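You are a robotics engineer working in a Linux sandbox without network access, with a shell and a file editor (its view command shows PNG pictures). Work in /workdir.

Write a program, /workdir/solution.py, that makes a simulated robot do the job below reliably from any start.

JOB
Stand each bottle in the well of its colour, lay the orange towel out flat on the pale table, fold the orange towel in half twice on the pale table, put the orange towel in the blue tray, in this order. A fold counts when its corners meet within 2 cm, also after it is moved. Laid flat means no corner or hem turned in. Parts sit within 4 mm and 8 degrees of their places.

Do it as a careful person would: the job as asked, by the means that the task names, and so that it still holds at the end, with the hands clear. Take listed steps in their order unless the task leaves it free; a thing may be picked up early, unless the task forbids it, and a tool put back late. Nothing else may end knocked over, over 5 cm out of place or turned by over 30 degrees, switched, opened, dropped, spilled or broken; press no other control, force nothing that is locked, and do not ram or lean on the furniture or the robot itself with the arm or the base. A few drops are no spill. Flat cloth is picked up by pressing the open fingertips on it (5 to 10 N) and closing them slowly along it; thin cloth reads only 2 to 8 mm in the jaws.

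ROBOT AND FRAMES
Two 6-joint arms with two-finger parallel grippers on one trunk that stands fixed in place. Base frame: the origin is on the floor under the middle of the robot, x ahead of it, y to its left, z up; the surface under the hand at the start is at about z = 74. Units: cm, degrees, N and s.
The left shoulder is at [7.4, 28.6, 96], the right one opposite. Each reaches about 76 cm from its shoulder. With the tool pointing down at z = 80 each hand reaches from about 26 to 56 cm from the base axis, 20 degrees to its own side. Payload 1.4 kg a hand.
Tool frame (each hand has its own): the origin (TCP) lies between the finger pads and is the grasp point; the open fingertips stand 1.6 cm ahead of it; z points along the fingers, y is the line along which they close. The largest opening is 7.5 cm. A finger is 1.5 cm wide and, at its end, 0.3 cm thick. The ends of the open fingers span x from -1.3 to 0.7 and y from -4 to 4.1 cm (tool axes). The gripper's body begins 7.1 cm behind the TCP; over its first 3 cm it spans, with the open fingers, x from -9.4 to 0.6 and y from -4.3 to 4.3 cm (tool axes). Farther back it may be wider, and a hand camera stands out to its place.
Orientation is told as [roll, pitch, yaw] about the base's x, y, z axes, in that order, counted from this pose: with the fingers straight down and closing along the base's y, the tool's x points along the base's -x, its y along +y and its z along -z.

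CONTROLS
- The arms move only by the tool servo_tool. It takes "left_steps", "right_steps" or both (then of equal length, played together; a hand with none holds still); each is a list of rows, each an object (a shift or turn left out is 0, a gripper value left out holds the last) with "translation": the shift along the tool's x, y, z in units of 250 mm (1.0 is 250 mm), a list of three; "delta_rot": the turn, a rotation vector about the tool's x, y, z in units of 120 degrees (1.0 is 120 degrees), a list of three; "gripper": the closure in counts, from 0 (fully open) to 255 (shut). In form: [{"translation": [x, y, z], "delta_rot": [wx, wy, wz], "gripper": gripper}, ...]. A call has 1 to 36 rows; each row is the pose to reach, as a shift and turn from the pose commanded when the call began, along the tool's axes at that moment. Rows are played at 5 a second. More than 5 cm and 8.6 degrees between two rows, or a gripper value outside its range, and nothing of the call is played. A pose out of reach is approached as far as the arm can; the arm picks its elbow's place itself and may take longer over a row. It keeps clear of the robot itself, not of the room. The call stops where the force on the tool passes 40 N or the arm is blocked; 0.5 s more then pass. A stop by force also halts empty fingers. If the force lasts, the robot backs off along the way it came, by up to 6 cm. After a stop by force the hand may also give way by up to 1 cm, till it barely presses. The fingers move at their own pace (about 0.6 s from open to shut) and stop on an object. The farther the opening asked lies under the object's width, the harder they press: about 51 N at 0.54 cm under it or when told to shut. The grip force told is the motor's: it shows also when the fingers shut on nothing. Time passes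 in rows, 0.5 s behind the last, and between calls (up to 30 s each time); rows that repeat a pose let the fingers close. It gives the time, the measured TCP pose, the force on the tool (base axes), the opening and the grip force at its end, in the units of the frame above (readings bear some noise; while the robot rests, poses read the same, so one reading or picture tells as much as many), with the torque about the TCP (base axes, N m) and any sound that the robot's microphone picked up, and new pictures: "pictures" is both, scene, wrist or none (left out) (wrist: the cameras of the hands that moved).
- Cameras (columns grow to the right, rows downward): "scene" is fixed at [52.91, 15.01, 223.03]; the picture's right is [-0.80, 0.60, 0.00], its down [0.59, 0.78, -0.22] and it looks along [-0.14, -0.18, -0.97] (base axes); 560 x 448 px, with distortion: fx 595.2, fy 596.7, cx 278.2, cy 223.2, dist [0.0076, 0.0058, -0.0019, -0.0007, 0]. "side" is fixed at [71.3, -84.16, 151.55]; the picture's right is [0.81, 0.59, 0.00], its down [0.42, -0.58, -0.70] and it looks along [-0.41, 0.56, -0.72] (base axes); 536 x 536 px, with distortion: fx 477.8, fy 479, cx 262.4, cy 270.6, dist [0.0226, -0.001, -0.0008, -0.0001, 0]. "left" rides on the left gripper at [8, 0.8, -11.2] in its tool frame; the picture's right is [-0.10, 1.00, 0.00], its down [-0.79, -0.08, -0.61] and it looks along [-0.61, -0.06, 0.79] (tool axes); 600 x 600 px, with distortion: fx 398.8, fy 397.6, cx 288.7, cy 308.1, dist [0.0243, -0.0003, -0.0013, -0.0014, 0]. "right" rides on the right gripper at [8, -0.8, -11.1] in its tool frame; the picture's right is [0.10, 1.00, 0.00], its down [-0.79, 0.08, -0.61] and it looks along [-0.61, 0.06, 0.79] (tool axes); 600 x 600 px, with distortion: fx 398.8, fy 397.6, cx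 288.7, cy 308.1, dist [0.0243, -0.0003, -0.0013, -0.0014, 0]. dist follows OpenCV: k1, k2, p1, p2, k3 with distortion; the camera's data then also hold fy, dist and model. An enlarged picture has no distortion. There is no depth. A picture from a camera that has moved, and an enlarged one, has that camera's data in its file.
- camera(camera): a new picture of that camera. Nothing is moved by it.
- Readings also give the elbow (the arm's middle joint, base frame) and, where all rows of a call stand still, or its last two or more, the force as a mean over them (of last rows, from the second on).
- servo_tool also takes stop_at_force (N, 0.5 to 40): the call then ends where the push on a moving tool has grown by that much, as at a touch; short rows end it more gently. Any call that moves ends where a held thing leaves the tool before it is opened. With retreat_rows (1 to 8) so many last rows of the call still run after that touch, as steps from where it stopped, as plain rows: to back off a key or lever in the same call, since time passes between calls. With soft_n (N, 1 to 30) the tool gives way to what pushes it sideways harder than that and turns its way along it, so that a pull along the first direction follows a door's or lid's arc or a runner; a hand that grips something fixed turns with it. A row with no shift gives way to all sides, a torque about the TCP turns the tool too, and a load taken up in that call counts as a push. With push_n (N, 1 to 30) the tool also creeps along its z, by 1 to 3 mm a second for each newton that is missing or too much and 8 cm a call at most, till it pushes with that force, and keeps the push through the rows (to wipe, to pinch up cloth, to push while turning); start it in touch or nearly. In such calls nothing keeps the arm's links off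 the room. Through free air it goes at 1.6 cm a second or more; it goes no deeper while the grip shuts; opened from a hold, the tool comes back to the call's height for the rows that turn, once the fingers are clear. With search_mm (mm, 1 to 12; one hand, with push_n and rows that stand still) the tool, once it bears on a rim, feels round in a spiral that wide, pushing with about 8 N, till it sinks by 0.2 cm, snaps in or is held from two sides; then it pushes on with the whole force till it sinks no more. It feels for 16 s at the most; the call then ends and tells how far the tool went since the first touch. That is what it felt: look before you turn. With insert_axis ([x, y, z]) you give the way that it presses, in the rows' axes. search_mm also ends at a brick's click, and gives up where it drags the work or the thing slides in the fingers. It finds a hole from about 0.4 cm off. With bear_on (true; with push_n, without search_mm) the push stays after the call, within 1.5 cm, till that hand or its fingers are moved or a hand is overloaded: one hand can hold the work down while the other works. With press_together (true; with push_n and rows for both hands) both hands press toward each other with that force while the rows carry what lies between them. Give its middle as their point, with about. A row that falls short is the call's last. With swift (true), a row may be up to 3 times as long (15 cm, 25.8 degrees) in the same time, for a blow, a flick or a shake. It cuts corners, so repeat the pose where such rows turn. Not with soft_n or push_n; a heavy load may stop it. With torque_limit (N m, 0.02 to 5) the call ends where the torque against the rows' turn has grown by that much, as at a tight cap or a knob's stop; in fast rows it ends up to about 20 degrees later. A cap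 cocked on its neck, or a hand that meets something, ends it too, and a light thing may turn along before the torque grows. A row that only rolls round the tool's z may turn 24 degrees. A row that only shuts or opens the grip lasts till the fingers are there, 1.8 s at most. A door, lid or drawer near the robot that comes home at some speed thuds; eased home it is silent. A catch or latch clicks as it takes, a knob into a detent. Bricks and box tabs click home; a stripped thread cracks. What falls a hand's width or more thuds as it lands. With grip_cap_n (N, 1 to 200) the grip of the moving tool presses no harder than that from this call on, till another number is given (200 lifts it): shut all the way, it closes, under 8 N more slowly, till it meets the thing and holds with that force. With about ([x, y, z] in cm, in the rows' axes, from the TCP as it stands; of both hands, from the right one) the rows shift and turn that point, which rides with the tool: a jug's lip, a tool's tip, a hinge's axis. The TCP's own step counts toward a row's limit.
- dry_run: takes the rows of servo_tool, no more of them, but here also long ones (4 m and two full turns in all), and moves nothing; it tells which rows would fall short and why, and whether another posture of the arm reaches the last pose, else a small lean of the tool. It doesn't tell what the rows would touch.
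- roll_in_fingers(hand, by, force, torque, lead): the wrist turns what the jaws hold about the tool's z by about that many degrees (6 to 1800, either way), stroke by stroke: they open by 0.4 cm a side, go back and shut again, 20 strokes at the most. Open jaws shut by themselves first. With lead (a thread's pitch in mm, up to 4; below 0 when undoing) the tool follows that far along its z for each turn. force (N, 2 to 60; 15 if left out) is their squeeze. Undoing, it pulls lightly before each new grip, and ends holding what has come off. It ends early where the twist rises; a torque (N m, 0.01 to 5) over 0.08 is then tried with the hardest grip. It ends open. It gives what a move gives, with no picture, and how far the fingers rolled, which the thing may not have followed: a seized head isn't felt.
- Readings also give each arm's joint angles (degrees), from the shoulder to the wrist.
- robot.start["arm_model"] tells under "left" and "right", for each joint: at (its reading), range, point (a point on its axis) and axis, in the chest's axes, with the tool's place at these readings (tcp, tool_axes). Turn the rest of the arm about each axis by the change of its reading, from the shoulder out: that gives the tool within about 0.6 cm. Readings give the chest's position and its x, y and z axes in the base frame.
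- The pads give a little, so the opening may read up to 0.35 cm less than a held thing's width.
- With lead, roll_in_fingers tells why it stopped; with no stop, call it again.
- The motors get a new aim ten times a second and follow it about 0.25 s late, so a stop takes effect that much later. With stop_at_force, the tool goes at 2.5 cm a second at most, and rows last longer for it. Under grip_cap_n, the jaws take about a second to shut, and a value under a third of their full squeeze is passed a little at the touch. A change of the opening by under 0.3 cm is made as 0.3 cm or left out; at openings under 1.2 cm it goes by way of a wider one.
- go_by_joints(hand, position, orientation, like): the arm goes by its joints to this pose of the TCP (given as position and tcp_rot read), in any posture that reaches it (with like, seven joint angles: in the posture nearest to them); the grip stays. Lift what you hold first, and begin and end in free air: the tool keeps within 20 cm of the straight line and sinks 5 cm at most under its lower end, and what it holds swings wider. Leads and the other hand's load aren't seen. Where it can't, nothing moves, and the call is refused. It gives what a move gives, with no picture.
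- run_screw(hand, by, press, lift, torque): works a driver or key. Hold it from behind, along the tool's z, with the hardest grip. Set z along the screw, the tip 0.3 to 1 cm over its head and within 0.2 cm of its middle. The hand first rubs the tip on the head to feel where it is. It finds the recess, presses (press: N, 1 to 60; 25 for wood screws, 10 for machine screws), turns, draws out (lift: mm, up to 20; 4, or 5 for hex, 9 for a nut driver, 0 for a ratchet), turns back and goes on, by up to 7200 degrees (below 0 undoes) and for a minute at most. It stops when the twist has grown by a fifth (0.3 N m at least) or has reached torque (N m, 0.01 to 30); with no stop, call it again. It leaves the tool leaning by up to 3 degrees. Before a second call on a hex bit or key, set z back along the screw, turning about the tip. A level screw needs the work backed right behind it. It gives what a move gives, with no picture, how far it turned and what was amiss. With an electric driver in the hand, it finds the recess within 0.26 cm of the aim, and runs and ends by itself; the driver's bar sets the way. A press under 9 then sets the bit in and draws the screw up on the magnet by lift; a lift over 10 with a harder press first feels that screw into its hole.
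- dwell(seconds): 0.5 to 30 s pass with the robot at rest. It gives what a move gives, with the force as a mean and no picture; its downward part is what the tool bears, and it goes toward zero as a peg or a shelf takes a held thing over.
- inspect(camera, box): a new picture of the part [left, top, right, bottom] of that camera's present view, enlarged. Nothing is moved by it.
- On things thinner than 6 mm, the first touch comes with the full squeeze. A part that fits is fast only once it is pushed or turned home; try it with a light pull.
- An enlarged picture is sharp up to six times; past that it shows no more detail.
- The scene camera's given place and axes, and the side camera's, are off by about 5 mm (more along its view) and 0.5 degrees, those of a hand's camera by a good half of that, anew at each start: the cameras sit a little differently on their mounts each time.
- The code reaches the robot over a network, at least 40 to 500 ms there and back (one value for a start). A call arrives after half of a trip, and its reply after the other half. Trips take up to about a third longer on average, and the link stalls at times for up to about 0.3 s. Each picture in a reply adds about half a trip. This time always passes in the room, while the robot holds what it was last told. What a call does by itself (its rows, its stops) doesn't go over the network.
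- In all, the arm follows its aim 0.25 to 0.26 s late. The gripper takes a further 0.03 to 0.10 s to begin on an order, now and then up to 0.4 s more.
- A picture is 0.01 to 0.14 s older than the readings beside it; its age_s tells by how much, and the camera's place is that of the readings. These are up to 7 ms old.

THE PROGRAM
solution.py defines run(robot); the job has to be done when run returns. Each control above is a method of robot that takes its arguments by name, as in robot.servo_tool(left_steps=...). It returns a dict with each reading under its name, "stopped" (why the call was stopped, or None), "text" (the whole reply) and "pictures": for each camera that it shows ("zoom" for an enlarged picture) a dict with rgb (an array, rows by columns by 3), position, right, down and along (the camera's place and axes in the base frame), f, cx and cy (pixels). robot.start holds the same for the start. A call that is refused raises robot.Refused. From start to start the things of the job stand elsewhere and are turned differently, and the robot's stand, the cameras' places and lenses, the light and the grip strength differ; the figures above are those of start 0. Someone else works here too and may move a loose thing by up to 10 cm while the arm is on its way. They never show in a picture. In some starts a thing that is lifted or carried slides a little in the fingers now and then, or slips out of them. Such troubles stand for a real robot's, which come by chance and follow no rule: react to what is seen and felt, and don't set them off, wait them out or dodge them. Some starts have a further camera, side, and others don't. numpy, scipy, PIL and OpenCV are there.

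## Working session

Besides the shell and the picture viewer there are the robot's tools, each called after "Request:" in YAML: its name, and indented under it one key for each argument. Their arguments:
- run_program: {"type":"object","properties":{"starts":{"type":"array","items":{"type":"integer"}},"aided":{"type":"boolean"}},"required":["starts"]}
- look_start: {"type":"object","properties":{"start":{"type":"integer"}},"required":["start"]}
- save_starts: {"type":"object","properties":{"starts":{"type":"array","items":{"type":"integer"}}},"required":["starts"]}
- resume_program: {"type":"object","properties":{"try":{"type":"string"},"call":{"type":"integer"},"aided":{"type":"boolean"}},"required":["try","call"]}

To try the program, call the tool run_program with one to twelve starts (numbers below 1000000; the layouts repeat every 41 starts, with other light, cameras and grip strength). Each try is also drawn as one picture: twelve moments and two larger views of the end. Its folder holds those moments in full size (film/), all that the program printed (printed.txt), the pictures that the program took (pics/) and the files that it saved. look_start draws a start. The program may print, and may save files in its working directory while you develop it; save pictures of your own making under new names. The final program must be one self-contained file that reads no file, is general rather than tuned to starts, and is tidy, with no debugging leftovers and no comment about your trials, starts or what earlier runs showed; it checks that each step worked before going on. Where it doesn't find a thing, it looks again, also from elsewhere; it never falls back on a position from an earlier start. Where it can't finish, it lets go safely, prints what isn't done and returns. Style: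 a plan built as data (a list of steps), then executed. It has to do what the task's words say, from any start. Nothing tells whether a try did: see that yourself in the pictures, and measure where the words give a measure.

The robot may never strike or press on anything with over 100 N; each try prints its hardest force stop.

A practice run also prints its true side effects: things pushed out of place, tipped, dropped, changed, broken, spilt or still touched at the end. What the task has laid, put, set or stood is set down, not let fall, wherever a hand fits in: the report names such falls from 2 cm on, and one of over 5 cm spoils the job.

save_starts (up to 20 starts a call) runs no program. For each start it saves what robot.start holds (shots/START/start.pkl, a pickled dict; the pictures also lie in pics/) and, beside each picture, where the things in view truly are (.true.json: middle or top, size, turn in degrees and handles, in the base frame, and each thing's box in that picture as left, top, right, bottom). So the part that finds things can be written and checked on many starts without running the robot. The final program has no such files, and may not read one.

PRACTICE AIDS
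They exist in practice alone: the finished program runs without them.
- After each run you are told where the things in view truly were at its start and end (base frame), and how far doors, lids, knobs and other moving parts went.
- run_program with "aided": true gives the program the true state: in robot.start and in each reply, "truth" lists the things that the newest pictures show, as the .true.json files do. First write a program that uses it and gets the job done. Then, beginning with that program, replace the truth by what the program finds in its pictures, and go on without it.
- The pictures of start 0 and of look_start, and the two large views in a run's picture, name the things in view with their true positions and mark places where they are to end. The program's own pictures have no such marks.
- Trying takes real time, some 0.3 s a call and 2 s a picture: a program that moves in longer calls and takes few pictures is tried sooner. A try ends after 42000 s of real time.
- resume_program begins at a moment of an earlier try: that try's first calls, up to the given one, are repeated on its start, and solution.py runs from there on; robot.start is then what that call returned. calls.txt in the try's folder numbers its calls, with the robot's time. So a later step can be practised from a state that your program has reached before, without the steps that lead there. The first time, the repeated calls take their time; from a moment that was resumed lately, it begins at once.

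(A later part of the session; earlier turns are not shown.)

```bash
cd /workdir; ls src; wc -l src/*.py; cat src/p5_bottles.py
```

```text
all.py
cy2.py
cyc.py
dbg.py
e1.py
e2.py
e3.py
gj.py
lib0.py
old_p6.py
p1_base.py
p2_reach.py
p3_calibrate.py
p4_see.py
p5_bottles.py
p6_towel_see.py
p7_cloth.py
p8_towel.py
p9_job.py
pat.py
pv.py
res.py
t1.py
t10.py
t11.py
t12.py
t13.py
t14.py
t15.py
t16.py
t17.py
t18.py
t19.py
t2.py
t20.py
t21.py
t22.py
t23.py
t24.py
t25.py
t26.py
t27.py
t28.py
t29.py
t3.py
t30.py
t4.py
t5.py
t6.py
t7.py
t8.py
t9.py
tb.py
tcommon.py
te.py
tfold.py
tl.py
tp.py
tt.py
tv.py
tw.py
var.py
     1 src/all.py
    57 src/cy2.py
    54 src/cyc.py
    79 src/dbg.py
    22 src/e1.py
    22 src/e2.py
    26 src/e3.py
    12 src/gj.py
    74 src/lib0.py
   105 src/old_p6.py
   521 src/p1_base.py
   197 src/p2_reach.py
   150 src/p3_calibrate.py
   345 src/p4_see.py
   387 src/p5_bottles.py
   143 src/p6_towel_see.py
   208 src/p7_cloth.py
   743 src/p8_towel.py
   110 src/p9_job.py
    23 src/pat.py
     7 src/pv.py
    13 src/res.py
    57 src/t1.py
    14 src/t10.py
    11 src/t11.py
    23 src/t12.py
    29 src/t13.py
     5 src/t14.py
     9 src/t15.py
    19 src/t16.py
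     7 src/t17.py
     5 src/t18.py
     5 src/t19.py
    27 src/t2.py
    30 src/t20.py
    26 src/t21.py
    42 src/t22.py
    40 src/t23.py
    38 src/t24.py
    21 src/t25.py
    19 src/t26.py
    19 src/t27.py
    22 src/t28.py
     5 src/t29.py
    40 src/t3.py
    15 src/t30.py
    42 src/t4.py
    40 src/t5.py
    35 src/t6.py
    37 src/t7.py
    19 src/t8.py
    15 src/t9.py
     2 src/tb.py
    29 src/tcommon.py
    18 src/te.py
    30 src/tfold.py
    51 src/tl.py
     6 src/tp.py
     2 src/tt.py
     2 src/tv.py
     2 src/tw.py
     7 src/var.py
  4164 total
# ---------------------------------------------------------------- bottles

BOTTLE_SQUEEZE = 40
PAD = np.array([0.0, 0.0, 0.8])
YAWS = np.arange(0, 360, 15)

# The hand, the tool's pose in the bottle's frame, the jaws' opening and where the bottle goes.
Transfer = namedtuple("Transfer", "hand grip opening place")
Held = namedtuple("Held", "hand colour grip")


def joined(a, b):
    """Pose b, given in the frame of pose a, in the base frame."""
    return Pose(a.p + (a.R @ b.p[..., None])[..., 0], a.R @ b.R)


def inverted(pose):
    return Pose(-pose.p @ pose.R, pose.R.T)


def grip_at(height, R):
    return Pose(height * UP - R @ PAD, R)


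def aloft(pose):
    return Pose(at_height(pose.p, TRAVEL_Z + 2.5), pose.R)


def view_of(rig, room, points):
    """A scene view of some points, with the arms out of the way."""
    raise_hands(rig, room.obstacles())
    clear_view(rig, points[points[:, 0] > 16], room.obstacles())
    return rig.look(points)


def views_from_elsewhere(rig, room):
    """Views of the table from each hand's camera, as its raised arm swings in from its own side."""
    raise_hands(rig, room.obstacles())
    for hand, side in HANDS.items():
        make_way(rig, opposite(hand), room.obstacles())
        for facing in (20, -15, -50):
            pose = forward(hand, [side * facing, -12, 100, 72, 0, 0])
            if clearance(hand, pose, room.obstacles()) > 2:
                approach(rig, {hand: pose}, room.obstacles(), rest=1)
                yield rig.hand_view(hand)


def first_found(find, *series):
    """What find makes of the first view that serves, in one series of views after the other."""
    reason = None
    for view in itertools.chain(*series):
        try:
            return find(view)
        except Trouble as trouble:
            dbg("NOT FOUND", trouble)  #dbg
            reason = reason or trouble
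    raise Trouble(reason)


def closer_views_of_holder(rig, room):
    if room.holder:
        yield view_of(rig, room, room.holder.pose.p + circle(21))
    for view in views_from_elsewhere(rig, room):
        with contextlib.suppress(Trouble):
            yield view_of(rig, room, find_holder(view).pose.p + circle(21))
            yield view


def search_table(rig, room):
    """Find the wall and the towel; gives points that take in the bottles and their holder."""
    clear_view(rig, Grid((17, -15), (55, 55), 4).points(), room.obstacles())
    view, points = rig.look(TABLE.corners()), TABLE.points()
    room.wall = room.wall or find_wall(view)

    def where(mask):
        return points[morph(mask_from_above(view, mask, TABLE), cv2.MORPH_OPEN, 2)][::7]

    room.cloth = where(coloured(view, "orange") & broad_patches(view, "orange"))
    white = (norm(tint(view)) < 0.12) & (view.rgb[..., 1] * view.balance[1] > 100)
    things = where(np.any([coloured(view, colour) for colour in COLOURS] + [white], axis=0)
                   & ~broad_patches(view, "pale blue"))
    things = things[np.all((things[:, :2] > [16, -35]) & (things[:, :2] < 72), axis=1)
                    & (local(room.wall, things)[:, 1] < -0.8) & ~behind_arms(rig, things)]
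    return (things[:, None] + circle(5, count=8)).reshape(-1, 3) if len(things) else BENCH.corners()


def survey_bench(rig, room):
    """Find the holder, the board and the bottles; empty hands look for those that the scene view lacks."""
    raise_hands(rig, room.obstacles())
    if len(room.bottles) < len(COLOURS):
        extent = search_table(rig, room)
    else:
        extent = np.vstack([bottle.p + circle(11, count=8) for bottle in room.bottles.values()]
                           + [placed(room.holder.pose, rectangle(34, 16))])
    view = view_of(rig, room, extent)
    room.holder = first_found(find_holder, [view], closer_views_of_holder(rig, room))
    room.board, room.bottles = find_board(view, room.holder), {}
    for view in itertools.chain([view], views_from_elsewhere(rig, room)):
        for colour in COLOURS:
            if colour not in room.bottles and not (room.held and colour == room.held.colour):
                with contextlib.suppress(Trouble):
                    room.bottles[colour] = find_bottle(room, colour, view)
        if room.held or len(room.bottles) == len(COLOURS):
            break


def reach_cost(rig, hand, poses, obstacles, opening):
    """The cost of coming down to these poses from above."""
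    rise = aloft(poses).p - poses.p
    return sum(weight * awkwardness(rig, hand, shifted(poses, share * rise), obstacles, opening)
               for share, weight in ((0, 1), (0.35, 0.2), (1, 0.5)))


def plan_transfer(rig, room, colour, leans, spins, height, places, place_costs=0.0):
    """The cost of the easiest way to take a bottle to one of these places, and that way."""
    obstacles, openings, plans = room.obstacles(but=[colour]), (5.0, 3.8), []
    for hand, lean in itertools.product(HANDS, leans):
        grips = grip_at(height, attitude(spins, lean))
        picks = joined(room.bottles[colour], grips)
        taking = np.array([reach_cost(rig, hand, picks, obstacles, opening) + 5 - opening
                           for opening in openings])
        if np.isinf(taking.min()):
            continue
        ends = joined(places, chosen(grips, 0))
        total = (taking[..., None] + reach_cost(rig, hand, ends, obstacles, 3.9) + place_costs
                 + (norm(inverse(hand, picks)[:, None] - inverse(hand, ends)) / 200) ** 2)
        wide, k, m = np.unravel_index(total.argmin(), total.shape)
        place = joined(chosen(ends, m), inverted(chosen(grips, k)))
        plans.append((total.min() + ((lean - np.median(leans)) / 25) ** 2 + 2 * (hand == "right"),
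                      Transfer(hand, chosen(grips, k), openings[wide], place)))
    return min(plans, key=itemgetter(0), default=(np.inf, None))


def colourless(view):
    """Where a view shows the dark fingers, deep shade or a label."""
    dark = (view.rgb * view.balance).max(-1) < 75
    return morph(dark | (norm(tint(view)) < 0.17), cv2.MORPH_OPEN, 2)


def see_bottle(view, room, colour):
    """The pose of a resting bottle in a hand camera's view."""
    guess = room.bottles[colour]
    region = np.vstack([circle(BOTTLE_RADIUS + 3, z) for z in (-2, BOTTLE_HEIGHT + 2)])
    others = [morph(coloured(view, other), cv2.MORPH_OPEN, 7) for other in COLOURS if other != colour]
    others, blank = np.any(others, axis=0), colourless(view)
    seen = fit_bottle(view, colour, room.holder, placed(guess, region),
                      lambda mask: refit_bottle(view, mask, guess, others | blank & ~mask))
    dbg("before grip", colour, seen.p - guess.p)  #dbg
    return seen


def holds_bottle(rig, room):
    return bool(room.held) and 2.3 < rig.arms[room.held.hand].opening < 3.2


def fetch_bottle(rig, room, colour, transfer):
    """Pick a bottle up and bring it high over its place."""
    hand, bottle = transfer.hand, room.bottles[colour]
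    make_way(rig, opposite(hand), room.obstacles())
    pick = joined(bottle, transfer.grip)
    approach(rig, {hand: aloft(pick)}, room.obstacles(), opening=transfer.opening)
    if not rig.arms[hand].camera.shows(local(aloft(pick), placed(bottle, BOTTLE)), 25).all():
        rig.go(hand, shifted(pick, (5.5 if stands(bottle) else 3.5) * UP))
    seen = see_bottle(rig.hand_view(hand), room, colour)
    pick = joined(seen, transfer.grip)
    gap = clearance(hand, pick, room.obstacles(but=[colour]), transfer.opening)
    if norm(seen.p - bottle.p) > 3 or min(gap + 0.5, rig.arms[hand].slack(pick)) < 0:
        raise Trouble(f"the {colour} bottle is not where it was")
    descend(rig, hand, pick, 0.3)
    rig.set_jaws([hand], 0.0, rest=2, grip_cap_n=BOTTLE_SQUEEZE)
    if rig.arms[hand].opening > 2.9:
        rig.call("dwell", seconds=0.7)
    room.held = Held(hand, colour, joined(inverted(seen), rig.arms[hand].pose))
    if not holds_bottle(rig, room):
        room.missed[colour, stands(bottle)] += 1
        raise Trouble(f"the {hand} hand missed the {colour} bottle")
    del room.bottles[colour], room.missed[colour, True], room.missed[colour, False]
    rig.go(hand, shifted(pick, 1.5 * UP), aloft(pick))
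    approach(rig, {hand: aloft(joined(transfer.place, transfer.grip))}, room.obstacles())


def held_pose(rig, room):
    if not holds_bottle(rig, room):
        raise Trouble(f"the {room.held.colour} bottle has left the {room.held.hand} hand")
    return joined(rig.arms[room.held.hand].pose, inverted(room.held.grip))


def lower_bottle(rig, room, place, up):
    """Lower the held bottle to the level of a place or to a touch; gives how far it stays above."""
    hand, arm = room.held.hand, rig.arms[room.held.hand]
    above = (held_pose(rig, room).p - place.p) @ up
    for level in np.linspace(above, -0.1, 2 + int(max(above, 0) / 1.6))[1:]:
        stopped = rig.move({hand: [shifted(arm.aim, (level - above) * up)]}, speed=3, loaded=True)
        above = (held_pose(rig, room).p - place.p) @ up
        dbg("lowered", level, local(place, held_pose(rig, room).p))  #dbg
        if above > level + (0.25 if arm.force[2] > 7 else 0.45):
            if not stopped:
                rig.move({hand: [shifted(arm.aim, (above - level - 0.1) * up)]}, loaded=True)
            break
    return above


def release_bottle(rig, room, place):
    hand, room.bottles[room.held.colour] = room.held.hand, place
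    rig.set_jaws([hand], 3.9, grip_cap_n=200, loaded=True)
    room.held = None
    rig.move({hand: [shifted(rig.arms[hand].aim, z * UP) for z in (1.5, 4.5)]})
    raise_hands(rig, room.obstacles(), [hand])


def set_bottle_down(rig, room, place):
    descend(rig, room.held.hand, shifted(joined(place, room.held.grip), 1.2 * UP), 0.5)
    lower_bottle(rig, room, shifted(place, -0.9 * UP), UP)
    release_bottle(rig, room, place)


def sight_well(rig, room):
    """Fit the holder in the hand's camera, from where the hand and its load do not hide the well."""
    hand, colour, _ = room.held
    view, start = rig.hand_view(hand), rig.arms[hand].aim
    shifts = combinations(*[(0, -3, 3, -6, 6, -9, 9)] * 2, (0, 5)).T
    ring = placed(room.over_well(colour, 0), circle(RING_RADIUS))
    load = np.vstack([placed(held_pose(rig, room), BOTTLE), rig.arms[hand].tip])
    rows = view.pixel(ring - shifts[:, None])[..., 1]
    seen = (view.shows(ring - shifts[:, None], 10) & (rows < view.pixel(load)[:, 1].min())).mean(1)
    if seen[0] < 0.6:
        poses = Pose(start.p + shifts, np.tile(start.R, (len(shifts), 1, 1)))
        cost = awkwardness(rig, hand, poses, room.obstacles(), 3.0) + norm(shifts) - 40 * seen
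        rig.go(hand, chosen(poses, cost.argmin()))
        view = rig.hand_view(hand)
        rig.go(hand, start)
    room.holder = fit_holder(view, room.holder)


def insert_bottle(rig, room, colour):
    """Take a standing bottle to its well, and see that it stands there."""
    over_well = partial(room.over_well, colour)
    cost, transfer = plan_transfer(rig, room, colour, range(-50, 51, 10), YAWS, 4.4,
                                   stacked([over_well(-WELL_DEPTH, yaw) for yaw in YAWS]))
    if np.isinf(cost):
        raise Trouble(f"no grip takes the {colour} bottle to its well")
    hand, arm = transfer.hand, rig.arms[transfer.hand]
    facing = bearing(transfer.place.R[:, 0] @ room.holder.pose.R)
    dbg("INSERT", colour, cost, hand, transfer.grip.R[:, 2], transfer.opening)  #dbg
    fetch_bottle(rig, room, colour, transfer)
    sight_well(rig, room)
    descend(rig, hand, joined(over_well(1.2, facing), room.held.grip), 0.5)
    with contextlib.suppress(Trouble):
        room.holder = fit_holder(rig.hand_view(hand), room.holder)
    rig.settle(hand, joined(over_well(0.6, facing), room.held.grip), 0.1)
    dbg("aligned", local(over_well(0), held_pose(rig, room).p))  #dbg
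    seat, up = over_well(-WELL_DEPTH), room.holder.pose.R[:, 2]
    if lower_bottle(rig, room, seat, up) > 0.5:
        rig.move({hand: [arm.aim]}, rest=2, push_n=6, search_mm=6,
                 insert_axis=(-up @ arm.aim.R).tolist())
        dbg("SEARCHED", local(over_well(0), held_pose(rig, room).p))  #dbg
    if local(seat, held_pose(rig, room).p)[2] > 0.8:
        raise Trouble(f"the {colour} bottle does not go into its well")
    release_bottle(rig, room, seat)
    if not shows_seated(rig.hand_view(hand), room, colour):
        survey_bench(rig, room)


def free_places(room, colour, near, upright):
    """Poses in which a bottle can be put down with room around it, and a cost for each."""
    radius = BOTTLE_RADIUS if upright else BOTTLE_HEIGHT / 2
    spots = Grid((23, -6), (52, 56), 3).points().reshape(-1, 3)
    grounds = room.ground(spots[:, None] + circle(radius + 1.2, count=12))
    spots = at_height(spots, grounds[:, 0])
    gap = np.min([box_distance(box, spots + 2 * UP) for box in room.obstacles(but=[colour, "board"])]
                 + [room.off_towel(spots)], axis=0)
    cost = 4 * np.clip(1 - (gap - radius) / 7, 0, 1) ** 2 + (norm(spots - near) / 40) ** 2
    fit = (np.ptp(grounds, axis=1) == 0) & (gap > radius + 1.5)
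    spot, yaw = combinations(np.flatnonzero(fit), YAWS[::2]).astype(int)
    if upright:
        return Pose(spots[spot], turn_by(yaw[:, None] * UP)), cost[spot]
    return lying_pose(spots[spot], yaw), cost[spot]


def park_bottle(rig, room):
    """Put the held bottle down on a free place, standing if the grip allows that."""
    hand, colour, grip = room.held
    for upright in (True, False):
        places, costs = free_places(room, colour, room.holder.pose.p, upright)
        costs += reach_cost(rig, hand, joined(places, grip), room.obstacles(), 3.9)
        if np.isfinite(costs).any():
            place = chosen(places, costs.argmin())
            approach(rig, {hand: aloft(joined(place, grip))}, room.obstacles())
            set_bottle_down(rig, room, place)
            return
    raise Trouble(f"there is no place to put the {colour} bottle down")


def part_bottles(rig, room, colour):
    """Open the fingers in the groove between a lying bottle and its neighbour."""
    middles = {name: placed(bottle, 3 * UP) for name, bottle in room.bottles.items()
               if not stands(bottle)}
    pair = sorted(middles, key=lambda name: norm(middles[name] - middles[colour]))[:2]
    groove = np.mean([middles[name] for name in pair], axis=0) + 1.05 * UP
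    flip, lean = combinations((0, 180), range(-40, 41, 10))
    poses = tip_pose(groove, attitude(bearing(room.bottles[colour].R[:, 2]) + flip, lean))
    costs = {hand: awkwardness(rig, hand, poses, room.obstacles(but=pair), 3.0) + (lean / 25) ** 2
             for hand in HANDS}
    hand = min(HANDS, key=lambda name: costs[name].min())
    if not 2 < norm(middles[pair[0]] - middles[pair[-1]]) < 4.8 or np.isinf(costs[hand].min()):
        raise Trouble(f"the {colour} bottle lies where no hand can take it")
    pose = chosen(poses, costs[hand].argmin())
    make_way(rig, opposite(hand), room.obstacles())
    approach(rig, {hand: aloft(pose)}, room.obstacles(), opening=0.0)
    descend(rig, hand, shifted(pose, 1.2 * UP), 0.2)
    pose = shifted(rig.arms[hand].aim, -1.2 * UP)
    rig.go(hand, pose, opening=[0, 0, 1.3, 1.7, 2.1, 2.5, 2.9], loaded=True)
    rig.hand_view(hand)  #dbg
    rig.go(hand, aloft(pose))
    survey_bench(rig, room)


def plan_righting(rig, room, colour):
    """How to stand a lying bottle on a free place, or else lay it where that can be done.

    In a tight spot, the hand may take it near either end, and tilt aside as far as the table lets it.
    """
    def best(leans, heights, tilts, places, costs):
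        few = np.argsort(costs)[:900]
        return min((plan_transfer(rig, room, colour, sign * leans, np.add(spin, tilts), height,
                                  chosen(places, few), costs[few])
                    for sign, spin in ((1, 0), (-1, 180)) for height in heights), key=itemgetter(0))

    near = room.bottles[colour].p
    cost, transfer = best(np.arange(36, 61, 6), [4.4], [0], *free_places(room, colour, near, True))
    if cost < 12:
        return cost, transfer
    places, costs = free_places(room, colour, near, False)
    costs += 2 * np.min([reach_cost(rig, hand, joined(places, grip_at(4.4, R)),
                                    room.obstacles(but=[colour]), 5.0) + (hand == "right")
                         for hand in HANDS for R in (attitude(0, 54), attitude(180, -48))], axis=0)
    cost, transfer = best(np.arange(60, 121, 15), [3.0], [0], places, costs)
    if np.isfinite(cost):
        return cost, transfer
    return best(np.arange(36, 145, 6), [1.8, 4.4], [0, 16, -16], places, costs)


def seat_bottle(rig, room, colour):
    """Stand a bottle in its well, by way of other places if it lies."""
    for _ in range(4):
        if colour not in room.bottles:
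            room.bottles[colour] = first_found(partial(find_bottle, room, colour), views_from_elsewhere(rig, room))
        if room.seated(colour):
            return
        if stands(room.bottles[colour]):
            insert_bottle(rig, room, colour)
            return
        cost, transfer = plan_righting(rig, room, colour)
        if np.isinf(cost):
            dbg("PART", colour)  #dbg
            part_bottles(rig, room, colour)
        else:
            dbg("STAND", colour, cost, transfer.hand, transfer.grip.R[:, 2], transfer.opening, transfer.place.p, stands(transfer.place))  #dbg
            fetch_bottle(rig, room, colour, transfer)
            set_bottle_down(rig, room, transfer.place)


def all_seated(room):
    return all(map(room.seated, COLOURS))


def seat_next_bottle(rig, room):
    """A well by the wall comes first, then standing bottles, then those with few neighbours."""
    def rank(colour):
        bottle = room.bottles.get(colour)
        if not bottle:
            return 9
        if local(room.wall, room.over_well(colour, 0).p)[1] > -7.5:
            return -1
        return 0 if stands(bottle) else sum(norm(other.p - bottle.p) < 4.5
                                            for other in room.bottles.values())

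    if room.held:
        raise Trouble(f"the {room.held.colour} bottle is still in hand")
    colour = min(itertools.filterfalse(room.seated, COLOURS),
                 key=lambda colour: (room.tries[colour] // 2, rank(colour)))
    room.tries[colour] += 1
    seat_bottle(rig, room, colour)
    if all_seated(room):
        survey_bench(rig, room)
```

```bash
cd /workdir; cat src/p4_see.py; cat src/p9_job.py
```

```text
# ---------------------------------------------------------------- seeing rigid things

COLOURS = ("red", "purple", "yellow", "blue", "green")
# Hue, its tolerance and the least saturation, on logarithmic colour ratios.
HUES = {"red": (8, 20, 0.55), "purple": (-55, 25, 0.33), "yellow": (85, 13, 0.6),
        "blue": (-138, 26, 0.25), "green": (135, 22, 0.55), "orange": (49, 19, 0.52),
        "pale blue": (-157, 14, 0.22)}
TABLE = Grid((12, -85), (88, 64), 0.25)
BENCH = Grid((13, -12), (64, 64), 0.125)
DIRECTIONS = circle(1, count=36)[:, :2].T

BOTTLE_RADIUS, BOTTLE_HEIGHT = 1.45, 8.0
BOTTLE = np.vstack([circle(1.3), circle(1.42, 0.15), circle(1.42, 5.8), circle(0.83, 7.95)])
HOLDER_SIZE, BOARD_SIZE, TRAY_SIZE = np.array([[24.4, 5.6, 2.8], [26, 19, 0.9], [33, 24, 3.5]])
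BOARD_Z = TABLE_Z + BOARD_SIZE[2]
WELLS = np.outer(np.arange(-2, 3), [4.8, 0, 0])
RING_RADIUS, WELL_DEPTH = 1.91, 2.3
TRAY = np.vstack([corner + circle(2.2, z) for corner in rectangle(*TRAY_SIZE[:2] - 4.4)
                  for z in (2.0, TRAY_SIZE[2])])

# The pose of the holder's top face, and the place on it of each colour's well.
Holder = namedtuple("Holder", "pose wells")


def tint(view):
    return -np.diff(np.log(blurred(view.rgb, 0.7) * view.balance + 8), axis=-1) - [0.04, 0.08]


def coloured(view, colour, strength=1.0):
    hue, tolerance, least = HUES[colour]
    # Where strong light overexposes the towel, it pales and turns yellowish.
    tints, glare = tint(view), np.clip((view.rgb[..., 0] - 225.0) / 15, 0, 1) * (colour == "orange")
    return ((abs(wrapped(bearing(tints) - hue - 5 * glare)) < tolerance + 5 * glare)
            & (norm(tints) > strength * least - 0.18 * glare))


def mask_from_above(view, mask, grid, z=TABLE_Z):
    return view.from_above(mask.astype(np.float32), grid, z) > 0.5


def broad_patches(view, colour):
    """Where a scene view shows more of a colour than a bottle has, with a margin."""
    broad = morph(mask_from_above(view, coloured(view, colour), TABLE), cv2.MORPH_ERODE, 9)
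    return sample(morph(broad, cv2.MORPH_DILATE, 18), TABLE.pixel(view.table_points())) > 0.5


def wooden(view):
    tints = tint(view)
    return ((abs(bearing(tints) - 65) < 25) & (abs(norm(tints) - 0.33) < 0.2)
            & (view.rgb[..., 1] * view.balance[1] > 55) & ~coloured(view, "orange"))


def behind_plate(view):
    """Where a view shows the plate that bears the arms, with a margin."""
    pixels, plate = np.indices(view.rgb.shape[1::-1]).T, OWN_BODY[0]
    return np.any([view.point(pixels, plate.pose.p[2] + side * plate.half[2])[..., 0] < plate.half[0] + 1.5
                   for side in (1, -1)], axis=0)


def moved(pose, change):
    """A pose that is shifted along the base's axes and turned about its own."""
    return Pose(pose.p + change[:3], pose.R @ turn_by(change[3:]))


def fit_outline(view, mask, shape, guess, spread, hidden=None):
    """The misfit and the pose at which a convex shape has the outline of the mask.

    spread tells how far each of the pose's six values may be from the guess.
    """
    outline = cv2.convexHull(np.argwhere(mask)[:, ::-1])[:, 0]
    seen = outline @ DIRECTIONS
    unseen = view.rgb.max(-1) == 0 if hidden is None else hidden | (view.rgb.max(-1) == 0)
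    unseen[[0, -1]] = unseen[:, [0, -1]] = True
    cut_off = sample(morph(unseen, cv2.MORPH_DILATE, 3), outline[seen.argmax(0)]) > 0
    scale = norm(guess.p - view.pose.p) / view.K[0, 0]

    def misses(values):
        points = placed(moved(guess, values * spread), shape)
        over = (view.pixel(points) @ DIRECTIONS).max(0) - seen.max(0) - 0.3
        return np.where(cut_off, np.minimum(over, 0), over)

    values = least_squares(lambda v: np.r_[misses(v) / 1.5, v], np.zeros(6), loss="soft_l1",
                           max_nfev=25).x
    return scale * np.sqrt(np.mean(misses(values) ** 2)), moved(guess, values * spread)


def ring_masks(view, grid, z):
    """For each colour, its thin traces on a grid."""
    masks = [mask_from_above(view, coloured(view, colour), grid, z) for colour in COLOURS]
    radius = round(0.45 / grid.step)
    return [mask & ~morph(morph(mask, cv2.MORPH_ERODE, radius), cv2.MORPH_DILATE, radius + 2)
            for mask in masks]


def find_holder(view):
    top = BOARD_Z + HOLDER_SIZE[2]
    off_ring = abs(norm(Grid.around([0, 0], 2.7, BENCH.step).points(0)) - RING_RADIUS)
    kernel = (off_ring < 0.25) / np.sum(off_ring < 0.25)
    rings = np.stack([cv2.filter2D(mask.astype(np.float32), -1, kernel)
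                      for mask in ring_masks(view, BENCH, top)], -1)
    best = rings.max(-1)
    middles = BENCH.point(np.c_[np.unravel_index(np.argsort(-best, None)[:400], best.shape)], top)
    rows = middles[:, None, None] + WELLS @ turn_by(-np.arange(180)[:, None] * UP)
    # A well may be hidden, but it is not where the table shows.
    best -= 0.3 * (cv2.filter2D(view.from_above(wooden(view).astype(np.float32), BENCH, top), -1, kernel) > 0.7)
    scores = sample(best, BENCH.pixel(rows).reshape(len(middles), -1, 2)).reshape(-1, 5).sum(-1)
    dbg("holder score", scores.max())  #dbg
    if scores.max() < 1.0:
        raise Trouble("the bottle holder is not in sight")
    row = rows.reshape(-1, 5, 3)[scores.argmax()]
    order = linear_sum_assignment(-sample(rings, BENCH.pixel(row)))[1]
    wells = {COLOURS[k]: well for k, well in zip(order, WELLS)}
    return fit_holder(view, Holder(frame(row[2], bearing(row[4] - row[0])), wells))


def fit_holder(view, holder):
    """The holder where this view shows its rings, which must be near where they are expected."""
    grid = Grid.around(holder.pose.p, 13.5, 0.06)
    spread = np.array([0.7, 0.7, 0.25, 1.0, 2.0, 2.0])
    traces = [grid.point(np.argwhere(mask)[::3], holder.pose.p[2])
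              for mask in ring_masks(view, grid, holder.pose.p[2])]
    wells = np.repeat([holder.wells[colour] for colour in COLOURS], list(map(len, traces)), axis=0)
    rays = np.vstack(traces) - view.pose.p

    def off_ring(values):
        pose = moved(holder.pose, values * spread)
        eye, slopes = local(pose, view.pose.p), rays @ pose.R
        return norm(eye - slopes * eye[2] / slopes[:, 2:] - wells) - RING_RADIUS

    values = np.zeros(6)
    for band in (1.2, 0.6, 0.35):
        near = abs(off_ring(values)) < band
        if near.sum() < 250:
            raise Trouble("the bottle holder is not where it was")
        weights = near * 40 / norm(rays)
        values = least_squares(lambda v: np.r_[weights * off_ring(v), v], values).x
    if near.sum() < 0.75 * np.sum(abs(off_ring(values)) < 0.8):
        raise Trouble("the bottle holder is not where it was")
    dbg("holder fit", near.sum(), np.sum(abs(off_ring(values)) < 0.8), off_ring(values)[near].std(), values * spread)  #dbg
    return holder._replace(pose=moved(holder.pose, values * spread))


def fit_bottle(view, colour, holder, region, fit, barred=False):
    """The pose that fit gives for a bottle within the hull of some points.

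    Its label cuts a bottle's picture in pieces, but not every piece nearby need be one of them.
    """
    mask = coloured(view, colour) & (hull_mask(view.rgb.shape, view.pixel(region)) > barred)
    well = holder.wells[colour]
    scale = view.K[0, 0] / norm(placed(holder.pose, well) - view.pose.p)
    ring = np.vstack([well + circle(2.7), well + rectangle(4, 5.6) - 2.5 * UP])
    mask &= (~hull_mask(mask.shape, view.pixel(placed(holder.pose, ring)))
             | morph(mask, cv2.MORPH_OPEN, int(np.ceil(0.33 * scale))))
    scale = view.K[0, 0] / norm(np.mean(region, axis=0) - view.pose.p)
    parts = patches(mask, 0.25 * scale ** 2)
    if not parts or parts[0].sum() < 2 * scale ** 2:
        raise Trouble(f"the {colour} bottle is not in sight")
    apart = cv2.distanceTransform((~parts[0]).astype(np.uint8), cv2.DIST_L2, 3) / scale
    parts = sorted((part for part in parts if apart[part].min() < 3.8), key=lambda part: apart[part].min())
    masks = np.cumsum(parts, axis=0) > 0
    fits = [fit(mask) for mask in masks]
    best = np.argmin([misfit - mask.sum() / masks[-1].sum() for mask, (misfit, _) in zip(masks, fits)])
    dbg("pieces", colour, [round(float(fit[0]), 2) for fit in fits], best)  #dbg
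    if fits[best][0] > 0.65:
        raise Trouble(f"the {colour} bottle cannot be made out")
    return fits[best][1]


def lying_pose(spot, facing):
    return Pose(spot + BOTTLE_RADIUS * UP - BOTTLE_HEIGHT / 2 * heading(facing),
                turn_by(np.multiply.outer(facing, UP)) @ turn("y", 90))


def stands(bottle):
    return bottle.R[2, 2] > 0.7


def refit_bottle(view, mask, guess, hidden=None):
    """Fit a resting bottle, which can only be shifted and turned on what bears it."""
    spread = np.array([3, 3, 0, 0 if stands(guess) else 30, 0, 0])
    return fit_outline(view, mask, BOTTLE, guess, spread, hidden)


def shows_seated(view, room, colour):
    """Whether a bottle's top shows over its well, if only palely where it glints."""
    top = placed(room.over_well(colour, -WELL_DEPTH), np.vstack([circle(1, 6.1), circle(0.6, 7.5)]))
    return sample(coloured(view, colour, 0.45), view.pixel(top)).mean() > 0.75


def find_bottle(room, colour, view):
    """The pose of a bottle: its origin is the middle of its bottom, and z points to its cap."""
    # A bottle may go on behind another one, and wherever the view is as colourless as its label.
    blank = morph(morph(norm(tint(view)) < 0.17, cv2.MORPH_OPEN, 2), cv2.MORPH_DILATE, 3)
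    hidden = np.any([blank] + [coloured(view, other) for other in COLOURS if other != colour], axis=0)

    def doubt(fitted):
        return fitted[0] + 0.15 * min(room.missed[colour, stands(fitted[1])], 2)

    def fit(mask):
        pixels = np.argwhere(mask)[:, ::-1]
        foot, trace = view.point(pixels.mean(0), BOARD_Z + 3.8), view.point(pixels, TABLE_Z + BOTTLE_RADIUS)
        along = bearing(np.linalg.eigh(np.cov(trace.T))[1][:, 2])
        foot, spot = (at_height(point, room.ground(point)) for point in (foot, trace.mean(0)))
        guesses = [frame(foot, 0)] + [lying_pose(spot, along + 90 * k) for k in range(4)]
        pose = min((refit_bottle(view, mask, guess, hidden) for guess in guesses), key=doubt)[1]
        level = room.ground(placed(pose, 3 * UP)) + BOTTLE_RADIUS * (not stands(pose))
        return refit_bottle(view, mask, Pose(at_height(pose.p, level), pose.R), hidden)

    if shows_seated(view, room, colour):
        return room.over_well(colour, -WELL_DEPTH)
    region = placed(room.wall, rectangle(90, 100) + [0, -50.1, 2])
    pose = fit_bottle(view, colour, room.holder, region, fit, broad_patches(view, "pale blue"))
    dbg("bottle", colour, pose.p, pose.R[:, 2])  #dbg
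    return pose


def find_board(view, holder):
    """The pose of the board along which the holder lies, from its four faint edges."""
    grid = Grid.around(holder.pose.p, 38, 0.2)
    bare = morph(mask_from_above(view, wooden(view), grid, BOARD_Z), cv2.MORPH_ERODE, 3)
    shades = np.dstack([np.log(view.rgb.mean(2) + 8), 3 * tint(view)]).astype(np.float32)
    shades = blurred(view.from_above(shades, grid, BOARD_Z), 1.0)
    slopes = [bare[..., None] * np.clip(np.gradient(shades, axis=k), -0.03, 0.03) for k in (0, 1)]
    cells = np.round(BOARD_SIZE[:2] / grid.step).astype(int)
    offsets = grid.points(0) - at_height(holder.pose.p, 0)
    candidates = []
    for yaw in bearing(holder.pose.R[:, 0]) + np.arange(-36, 37, 1.5):
        R = turn("z", yaw)
        pixels = grid.pixel(holder.pose.p + offsets @ R.T)
        score = -9.0 * (norm(offsets) > 20)
        for k, window in enumerate([(cells[1], 1), (1, cells[0])]):
            across = sample(R[0, k] * slopes[0] + R[1, k] * slopes[1], pixels)
            edge = np.sqrt(norm(cv2.blur(across, window)))
            score += np.roll(edge, cells[k] // 2, k) + np.roll(edge, -cells[k] // 2, k)
        middle = holder.pose.p + R @ offsets.reshape(-1, 3)[score.argmax()]
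        candidates.append((score.max(), Pose(at_height(middle, TABLE_Z), R)))
    return max(candidates, key=itemgetter(0))[1]


def find_wall(view):
    """A frame at the table's left end, where a wall stands; its y points into the wall."""
    wood = morph(mask_from_above(view, wooden(view), TABLE), cv2.MORPH_OPEN, 3)
    top = (patches(wood) or [wood])[0]
    rows = np.arange(30, 200, 5)
    ends = TABLE.point(np.c_[rows, top.shape[1] - top[rows, ::-1].argmax(1)])
    lines = [frame(end, facing) for end in ends for facing in range(-4, 5)]

    def support(line):
        beyond = local(line, ends)[:, 1]
        return np.sum(abs(beyond) < 0.3) - 2 * np.sum(beyond > 1)

    return max(lines, key=support)


def fit_tray(view, mask, hidden):
    """The tray's frame, unless the mask fits it badly, or crosswise about as well."""
    trace = view.point(np.argwhere(mask)[:, ::-1], TABLE_Z + TRAY_SIZE[2])
    middle, _, yaw = cv2.minAreaRect(trace[:, :2].astype(np.float32))
    (misfit, pose), *others = sorted((fit_outline(
        view, mask, TRAY, frame(at_height(middle, TABLE_Z), facing), np.array([20, 20, 0, 0, 0, 60]), hidden)
        for facing in (0, yaw, yaw + 90)), key=itemgetter(0))
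    crosswise = min((rival for rival, other in others if abs(other.R[:, 0] @ pose.R[:, 0]) < 0.8), default=9)
    dbg("tray", misfit, pose.p, bearing(pose.R[:, 0]), crosswise)  #dbg
    if misfit > min(0.8, crosswise - 0.3):
        raise Trouble("the blue tray cannot be made out")
    # The tray is only ever turned to the right, so this range of bearings keeps its two ends apart.
    return frame(pose.p, (bearing(pose.R[:, 0]) + 125) % 180 - 125)


def find_tray(view, hidden):
    """An arm or the towel may cut the tray's picture in pieces, but not every piece need be one of them."""
    region = hull_mask(view.rgb.shape, view.pixel(TABLE.corners())) & ~behind_plate(view)
    hidden = hidden | coloured(view, "orange") | behind_plate(view)
    scale = view.K[0, 0] / (view.pose.p[2] - TABLE_Z)
    parts = patches(morph(coloured(view, "pale blue") & region, cv2.MORPH_OPEN, 2), 12 * scale ** 2)
    if not parts or parts[0].sum() < 80 * scale ** 2:
        raise Trouble("the blue tray is not in sight")
    middles = np.array([np.argwhere(part).mean(0) / scale for part in parts])
    apart = norm(middles - middles[0])
    masks = np.cumsum([parts[k] for k in np.argsort(apart) if apart[k] < 32], axis=0) > 0
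    return first_found(lambda mask: fit_tray(view, mask, hidden), masks[::-1])


def slab(pose, size, rounding=0.0, berth=0.0):
    return Box(shifted(pose, size[2] / 2 * UP), size / 2 - rounding, rounding, berth)


def tray_walls(tray):
    length, width, height = TRAY_SIZE
    return [slab(shifted(tray, tray.R @ [x * length / 2, y * width / 2, 0]),
                 np.array([abs(y) * length, abs(x) * width, height]) + 0.2)
            for x, y in ((1, 0), (-1, 0), (0, 1), (0, -1))]


class Room:
    """What is known of the things of the job."""

    def __init__(self):
        self.wall = self.board = self.tray = self.tray_home = self.holder = self.held = None
        self.bottles, self.tries, self.missed, self.calibrated = {}, Counter(), Counter(), False
        # Points of the towel, its outline and its top layer's, and how it was last handled.
        self.cloth, self.towel, self.top = np.zeros((0, 3)), None, None
        self.misses, self.laid, self.lead, self.layers = 0, None, "right", 1
        # The corners under a fold that is yet to be measured, the far corners' places layer by
        # layer, and the widest gap between them.
        self.under, self.stack, self.gap = None, np.zeros((1, 2, 2)), np.inf

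    def in_tray(self):
        """The share of the towel's outline that lies within the tray."""
        if not (self.towel and self.tray):
            return 0.0
        return np.all(abs(local(self.tray, self.towel.points))[:, :2] < TRAY_SIZE[:2] / 2, axis=1).mean()

    def off_towel(self, points):
        return np.min(norm(points[:, None] - self.cloth), axis=1, initial=99)

    def ground(self, point):
        on_board = np.all(abs(local(self.board, point))[..., :2] < BOARD_SIZE[:2] / 2 + 0.7, -1)
        return np.where(on_board, BOARD_Z, TABLE_Z)

    def over_well(self, colour, height, facing=0):
        pose, wells = self.holder
        return Pose(placed(pose, wells[colour] + height * UP), pose.R @ turn("z", facing))

    def seated(self, colour):
        bottle = self.bottles.get(colour)
        return bool(bottle and norm(bottle.p - self.over_well(colour, -WELL_DEPTH).p) < 0.7)

    def obstacles(self, but=()):
        berth = 1.2 * all(map(self.seated, COLOURS))
        boxes = {colour: Box(Pose(placed(bottle, 4 * UP), bottle.R), 2.8 * UP, BOTTLE_RADIUS, berth)
                 for colour, bottle in self.bottles.items()}
        if self.wall:
            boxes["wall"] = slab(shifted(self.wall, [0, 5, -10]), np.array([200, 10, 200]))
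        if self.holder:
            boxes["holder"] = slab(shifted(self.holder.pose, -HOLDER_SIZE[2] * UP), HOLDER_SIZE)
        if self.board:
            boxes["board"] = slab(self.board, BOARD_SIZE)
        if self.tray:
            boxes["tray"] = slab(self.tray, TRAY_SIZE, 0.5, 0.8)
        if "tray" not in but and self.in_tray() > 0.4:
            return self.obstacles([*but, "tray"]) + tray_walls(self.tray)
        return [box for name, box in boxes.items() if name not in but]


# ---------------------------------------------------------------- the job

# act makes one attempt and looks at its outcome, and done judges that outcome. After a mishap,
# recover puts down what the hands hold and looks afresh. needs is the step whose outcome this one
# builds on, and after are steps that go before it but that it can do without.
Step = namedtuple("Step", "name act done recover attempts needs after", defaults=[None, ()])


def recover_bottles(rig, room):
    if not holds_bottle(rig, room):
        room.held = None
        rig.set_jaws(HANDS, 3.9, grip_cap_n=200)
    survey_bench(rig, room)
    if room.held:
        park_bottle(rig, room)


def recover_towel(rig, room):
    """Lay down whatever cloth the hands still hold, and look at it afresh."""
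    tips = {hand: rig.arms[hand].tip for hand in holding(rig)}
    top = max((tip[2] for tip in tips.values()), default=TABLE_Z)
    tips = {hand: tip for hand, tip in tips.items() if tip[2] > top - 12}
    with contextlib.suppress(Trouble):
        for hand in set(HANDS) - set(tips):
            rig.set_jaws([hand], 5.0, rest=2)
            raise_hands(rig, room.obstacles(), [hand])
            if top > TABLE_Z + 24:
                make_way(rig, hand, room.obstacles())
        if tips:
            way = placed(plan_lane(room.obstacles())[1], [30, 0, 0]) - np.mean(list(tips.values()), 0)
            way *= top > TABLE_Z + 24
            carry(rig, [({hand: Pose(at_height(tip + along * way, tip[2] + down * (TABLE_Z + 3.5 - tip[2])),
                                     rig.arms[hand].aim.R) for hand, tip in tips.items()}, 40)
                        for along, down in ((0.7, 0.3), (1, 1))], room.obstacles(but=["tray"]), speed=12)
    rig.set_jaws(HANDS, 5.0)
    survey_towel(rig, room)


def empty_hands(rig, room):
    (recover_bottles if room.held else recover_towel)(rig, room)


def hands_are_clear(rig, room):
    return not room.held and all(arm.opening > 3 and arm.tip[2] > TRAVEL_Z - 3 for arm in rig.arms.values())


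def build_plan(rig):
    """The steps of the job, in their order."""
    ready = Step("calibrate the arms and the cameras", calibrate, lambda room: room.calibrated,
                 lambda rig, room: raise_hands(rig, []), 3)
    bench = Step("find the bottles' holder", survey_bench, lambda room: room.holder,
                 recover_bottles, 3, ready)
    bottles = Step("stand each bottle in its well", seat_next_bottle, all_seated,
                   recover_bottles, 30, bench)
    found = Step("find the towel and the tray", survey_towel, lambda room: room.towel and room.tray,
                 recover_towel, 3, bench)
    roomy = Step("make room for the towel", make_room, has_room, recover_towel, 8)
    flat = Step("lay the towel out flat", flatten_towel, lies_flat, recover_towel, 30,
                found, [bottles, roomy])
    halved = Step("fold the towel in half", partial(fold_towel, FIRST_FOLD), is_halved,
                  recover_towel, 16, flat, [bottles])
    quartered = Step("fold the towel in half again", partial(fold_towel, SECOND_FOLD), is_quartered,
                     recover_towel, 12, halved)
    fetched = Step("bring the tray up to the towel", fetch_tray, partial(tray_is_near, rig),
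                   recover_towel, 16, quartered)
    stowed = Step("put the towel in the tray", put_in_tray, is_stowed, recover_towel, 12,
                  fetched, [bottles])
    tidy = Step("put the tray back", lambda rig, room: move_tray(rig, room, room.tray_home),
                lambda room: not room.tray_home or tray_is_at(room, room.tray_home, 2.5), recover_towel, 6)
    clear = Step("leave the hands empty and clear", empty_hands, partial(hands_are_clear, rig), empty_hands, 2)
    kept = Step("leave the towel in the tray with its corners within 2 cm", None,
                lambda room: is_stowed(room) and room.gap <= FOLD_TOLERANCE, None, 0)
    return [ready, bench, bottles, found, flat, halved, quartered, stowed, tidy, clear, kept]


def attempt(rig, room, name, action):
    """Run an action; gives what went wrong, if anything did."""
    try:
        action(rig, room)
    except Exception as trouble:
        print(f"{name}: {trouble}")
        dbg("TROUBLE", trouble, "" if isinstance(trouble, Trouble) else traceback.format_exc())  #dbg
        return str(trouble)
    return None


def carry_out(rig, room, step):
    """Attempt a step until it is done, making good the steps that go before it if need be."""
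    while not step.done(room):
        if room.tries[step.name] >= step.attempts or step.needs and not carry_out(rig, room, step.needs):
            return False
        for earlier in step.after:
            carry_out(rig, room, earlier)
        room.tries[step.name] += 1
        dbg("STEP", step.name, room.tries[step.name]); dbg_cap(60 if "flat" in step.name else 200)  #dbg
        mishap, declined, rig.declined = attempt(rig, room, step.name, step.act), rig.declined, 0
        for _ in range(3):
            if not mishap or not attempt(rig, room, step.name, step.recover):
                break
        rig.declined = declined + 1 if mishap == OUT_OF_REACH else 0
    return True


def run(robot):
    rig, room, undone = Rig(robot), Room(), []
    for step in build_plan(rig):
        if step.needs in undone or not carry_out(rig, room, step):
            undone.append(step)
    print("Not done: " + "; ".join(step.name for step in undone) if undone else "The job is done.")
```

```bash
cd /workdir; for s in 97 98; do echo == $s; grep -v " mv " runs/090_start$s/log.txt | grep -n -B22 -A3 "does not go into" | cut -c1-190 | head -60; done
```

```text
== 97
67-[127 170s] holder score 2.39
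68-[127 170s] holder fit 1584 1663 0.12 [-0.   -0.08  0.    0.   -0.21 -0.27]
69-[127 170s] pieces blue [0.09] 0
70-[127 170s] bottle blue [32.56 35.92 76.35] [-0.14  0.99  0.  ]
71-[127 170s] STEP stand each bottle in its well 6
72-[127 170s] STAND blue 3.88 left [ 0.97 -0.    0.26] 5.0 [26.   14.   75.45] False
73-[129 176s] pieces blue [0.12] 0
74-[129 176s] before grip blue [-0.07  0.55  0.  ]
75-[135 186s] lowered 1.0 [-1.59  0.06  0.44]
76-[139 190s] STAND blue 0.38 left [ 0.74 -0.   -0.67] 5.0 [38. 15. 74.] True
77-[142 194s] pieces blue [0.02] 0
78-[142 194s] before grip blue [0.16 0.6  0.  ]
79-[148 206s] lowered 1.06 [ 0.6  -0.06  2.07]
80-[152 210s] INSERT blue 1.5 left [ 0.15  0.09 -0.98] 5.0
81-[154 216s] pieces blue [0.1] 0
82-[154 216s] before grip blue [0.6  0.57 0.  ]
83-[159 224s] holder fit 614 614 0.12 [ 0.19 -0.18  0.02 -0.05  0.63 -0.07]
84-[161 225s] holder fit 495 517 0.13 [-0.13  0.03  0.11 -0.   -0.62  0.23]
85-[162 226s] aligned [-0.07  0.02  0.7 ]
86-[163 227s] lowered 1.45 [-0.03  0.01  1.51]
87-[164 228s] lowered -0.1 [-0.19  0.2   0.84]
88-[166 246s] SEARCHED [-0.56 -0.35 -1.11]
89:[166 246s] TROUBLE the blue bottle does not go into its well 
90-[170 251s] holder score 2.58
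91-[170 251s] holder fit 1632 1704 0.12 [-0.09  0.    0.01  0.   -0.27 -0.28]
92-[173 260s] lowered 0.85 [-0.04 -0.23  0.85]
== 98
17-[24 32s] bottle blue [36.43 37.89 74.9 ] [0. 0. 1.]
18-[24 32s] pieces green [0.05] 0
19-[24 32s] bottle green [28.39 21.15 75.45] [-0.99  0.12  0.  ]
20-[24 32s] STEP stand each bottle in its well 1
21-[24 32s] INSERT red 1.18 left [ 0.  0. -1.] 5.0
22-[27 42s] pieces red [0.05] 0
23-[27 42s] before grip red [-0.05  0.18  0.  ]
24-[32 49s] holder fit 1042 1042 0.11 [-0.06  0.19 -0.02  0.06 -0.37 -0.01]
25-[34 51s] holder fit 985 999 0.12 [-0.05 -0.15 -0.01  0.01  0.15 -0.  ]
26-[36 53s] aligned [0.02 0.04 0.46]
27-[37 55s] lowered 1.33 [ 0.07 -0.05  1.5 ]
28-[38 56s] lowered -0.1 [ 0.07 -0.06 -0.  ]
29-[42 59s] STEP stand each bottle in its well 2
30-[42 59s] INSERT blue 1.17 left [ 0.  0. -1.] 5.0
31-[44 63s] pieces blue [0.02] 0
32-[44 63s] before grip blue [-0.03  0.23  0.  ]
33-[49 70s] holder fit 1000 1030 0.12 [ 0.09  0.2   0.03  0.   -0.36 -0.14]
34-[51 72s] holder fit 1232 1414 0.14 [0.11 0.03 0.05 0.09 0.71 0.07]
35-[53 74s] aligned [0.   0.08 0.64]
36-[54 76s] lowered 1.42 [0.01 0.   1.5 ]
37-[55 77s] lowered -0.1 [0.41 0.14 1.06]
38-[57 95s] SEARCHED [ 0.16  0.16 -0.97]
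39:[57 95s] TROUBLE the blue bottle does not go into its well 
40-[62 100s] holder score 3.18
41-[62 100s] holder fit 1876 1878 0.11 [-0.02 -0.09 -0.   -0.    0.02 -0.29]
42-[62 100s] pieces purple [0.05] 0
```

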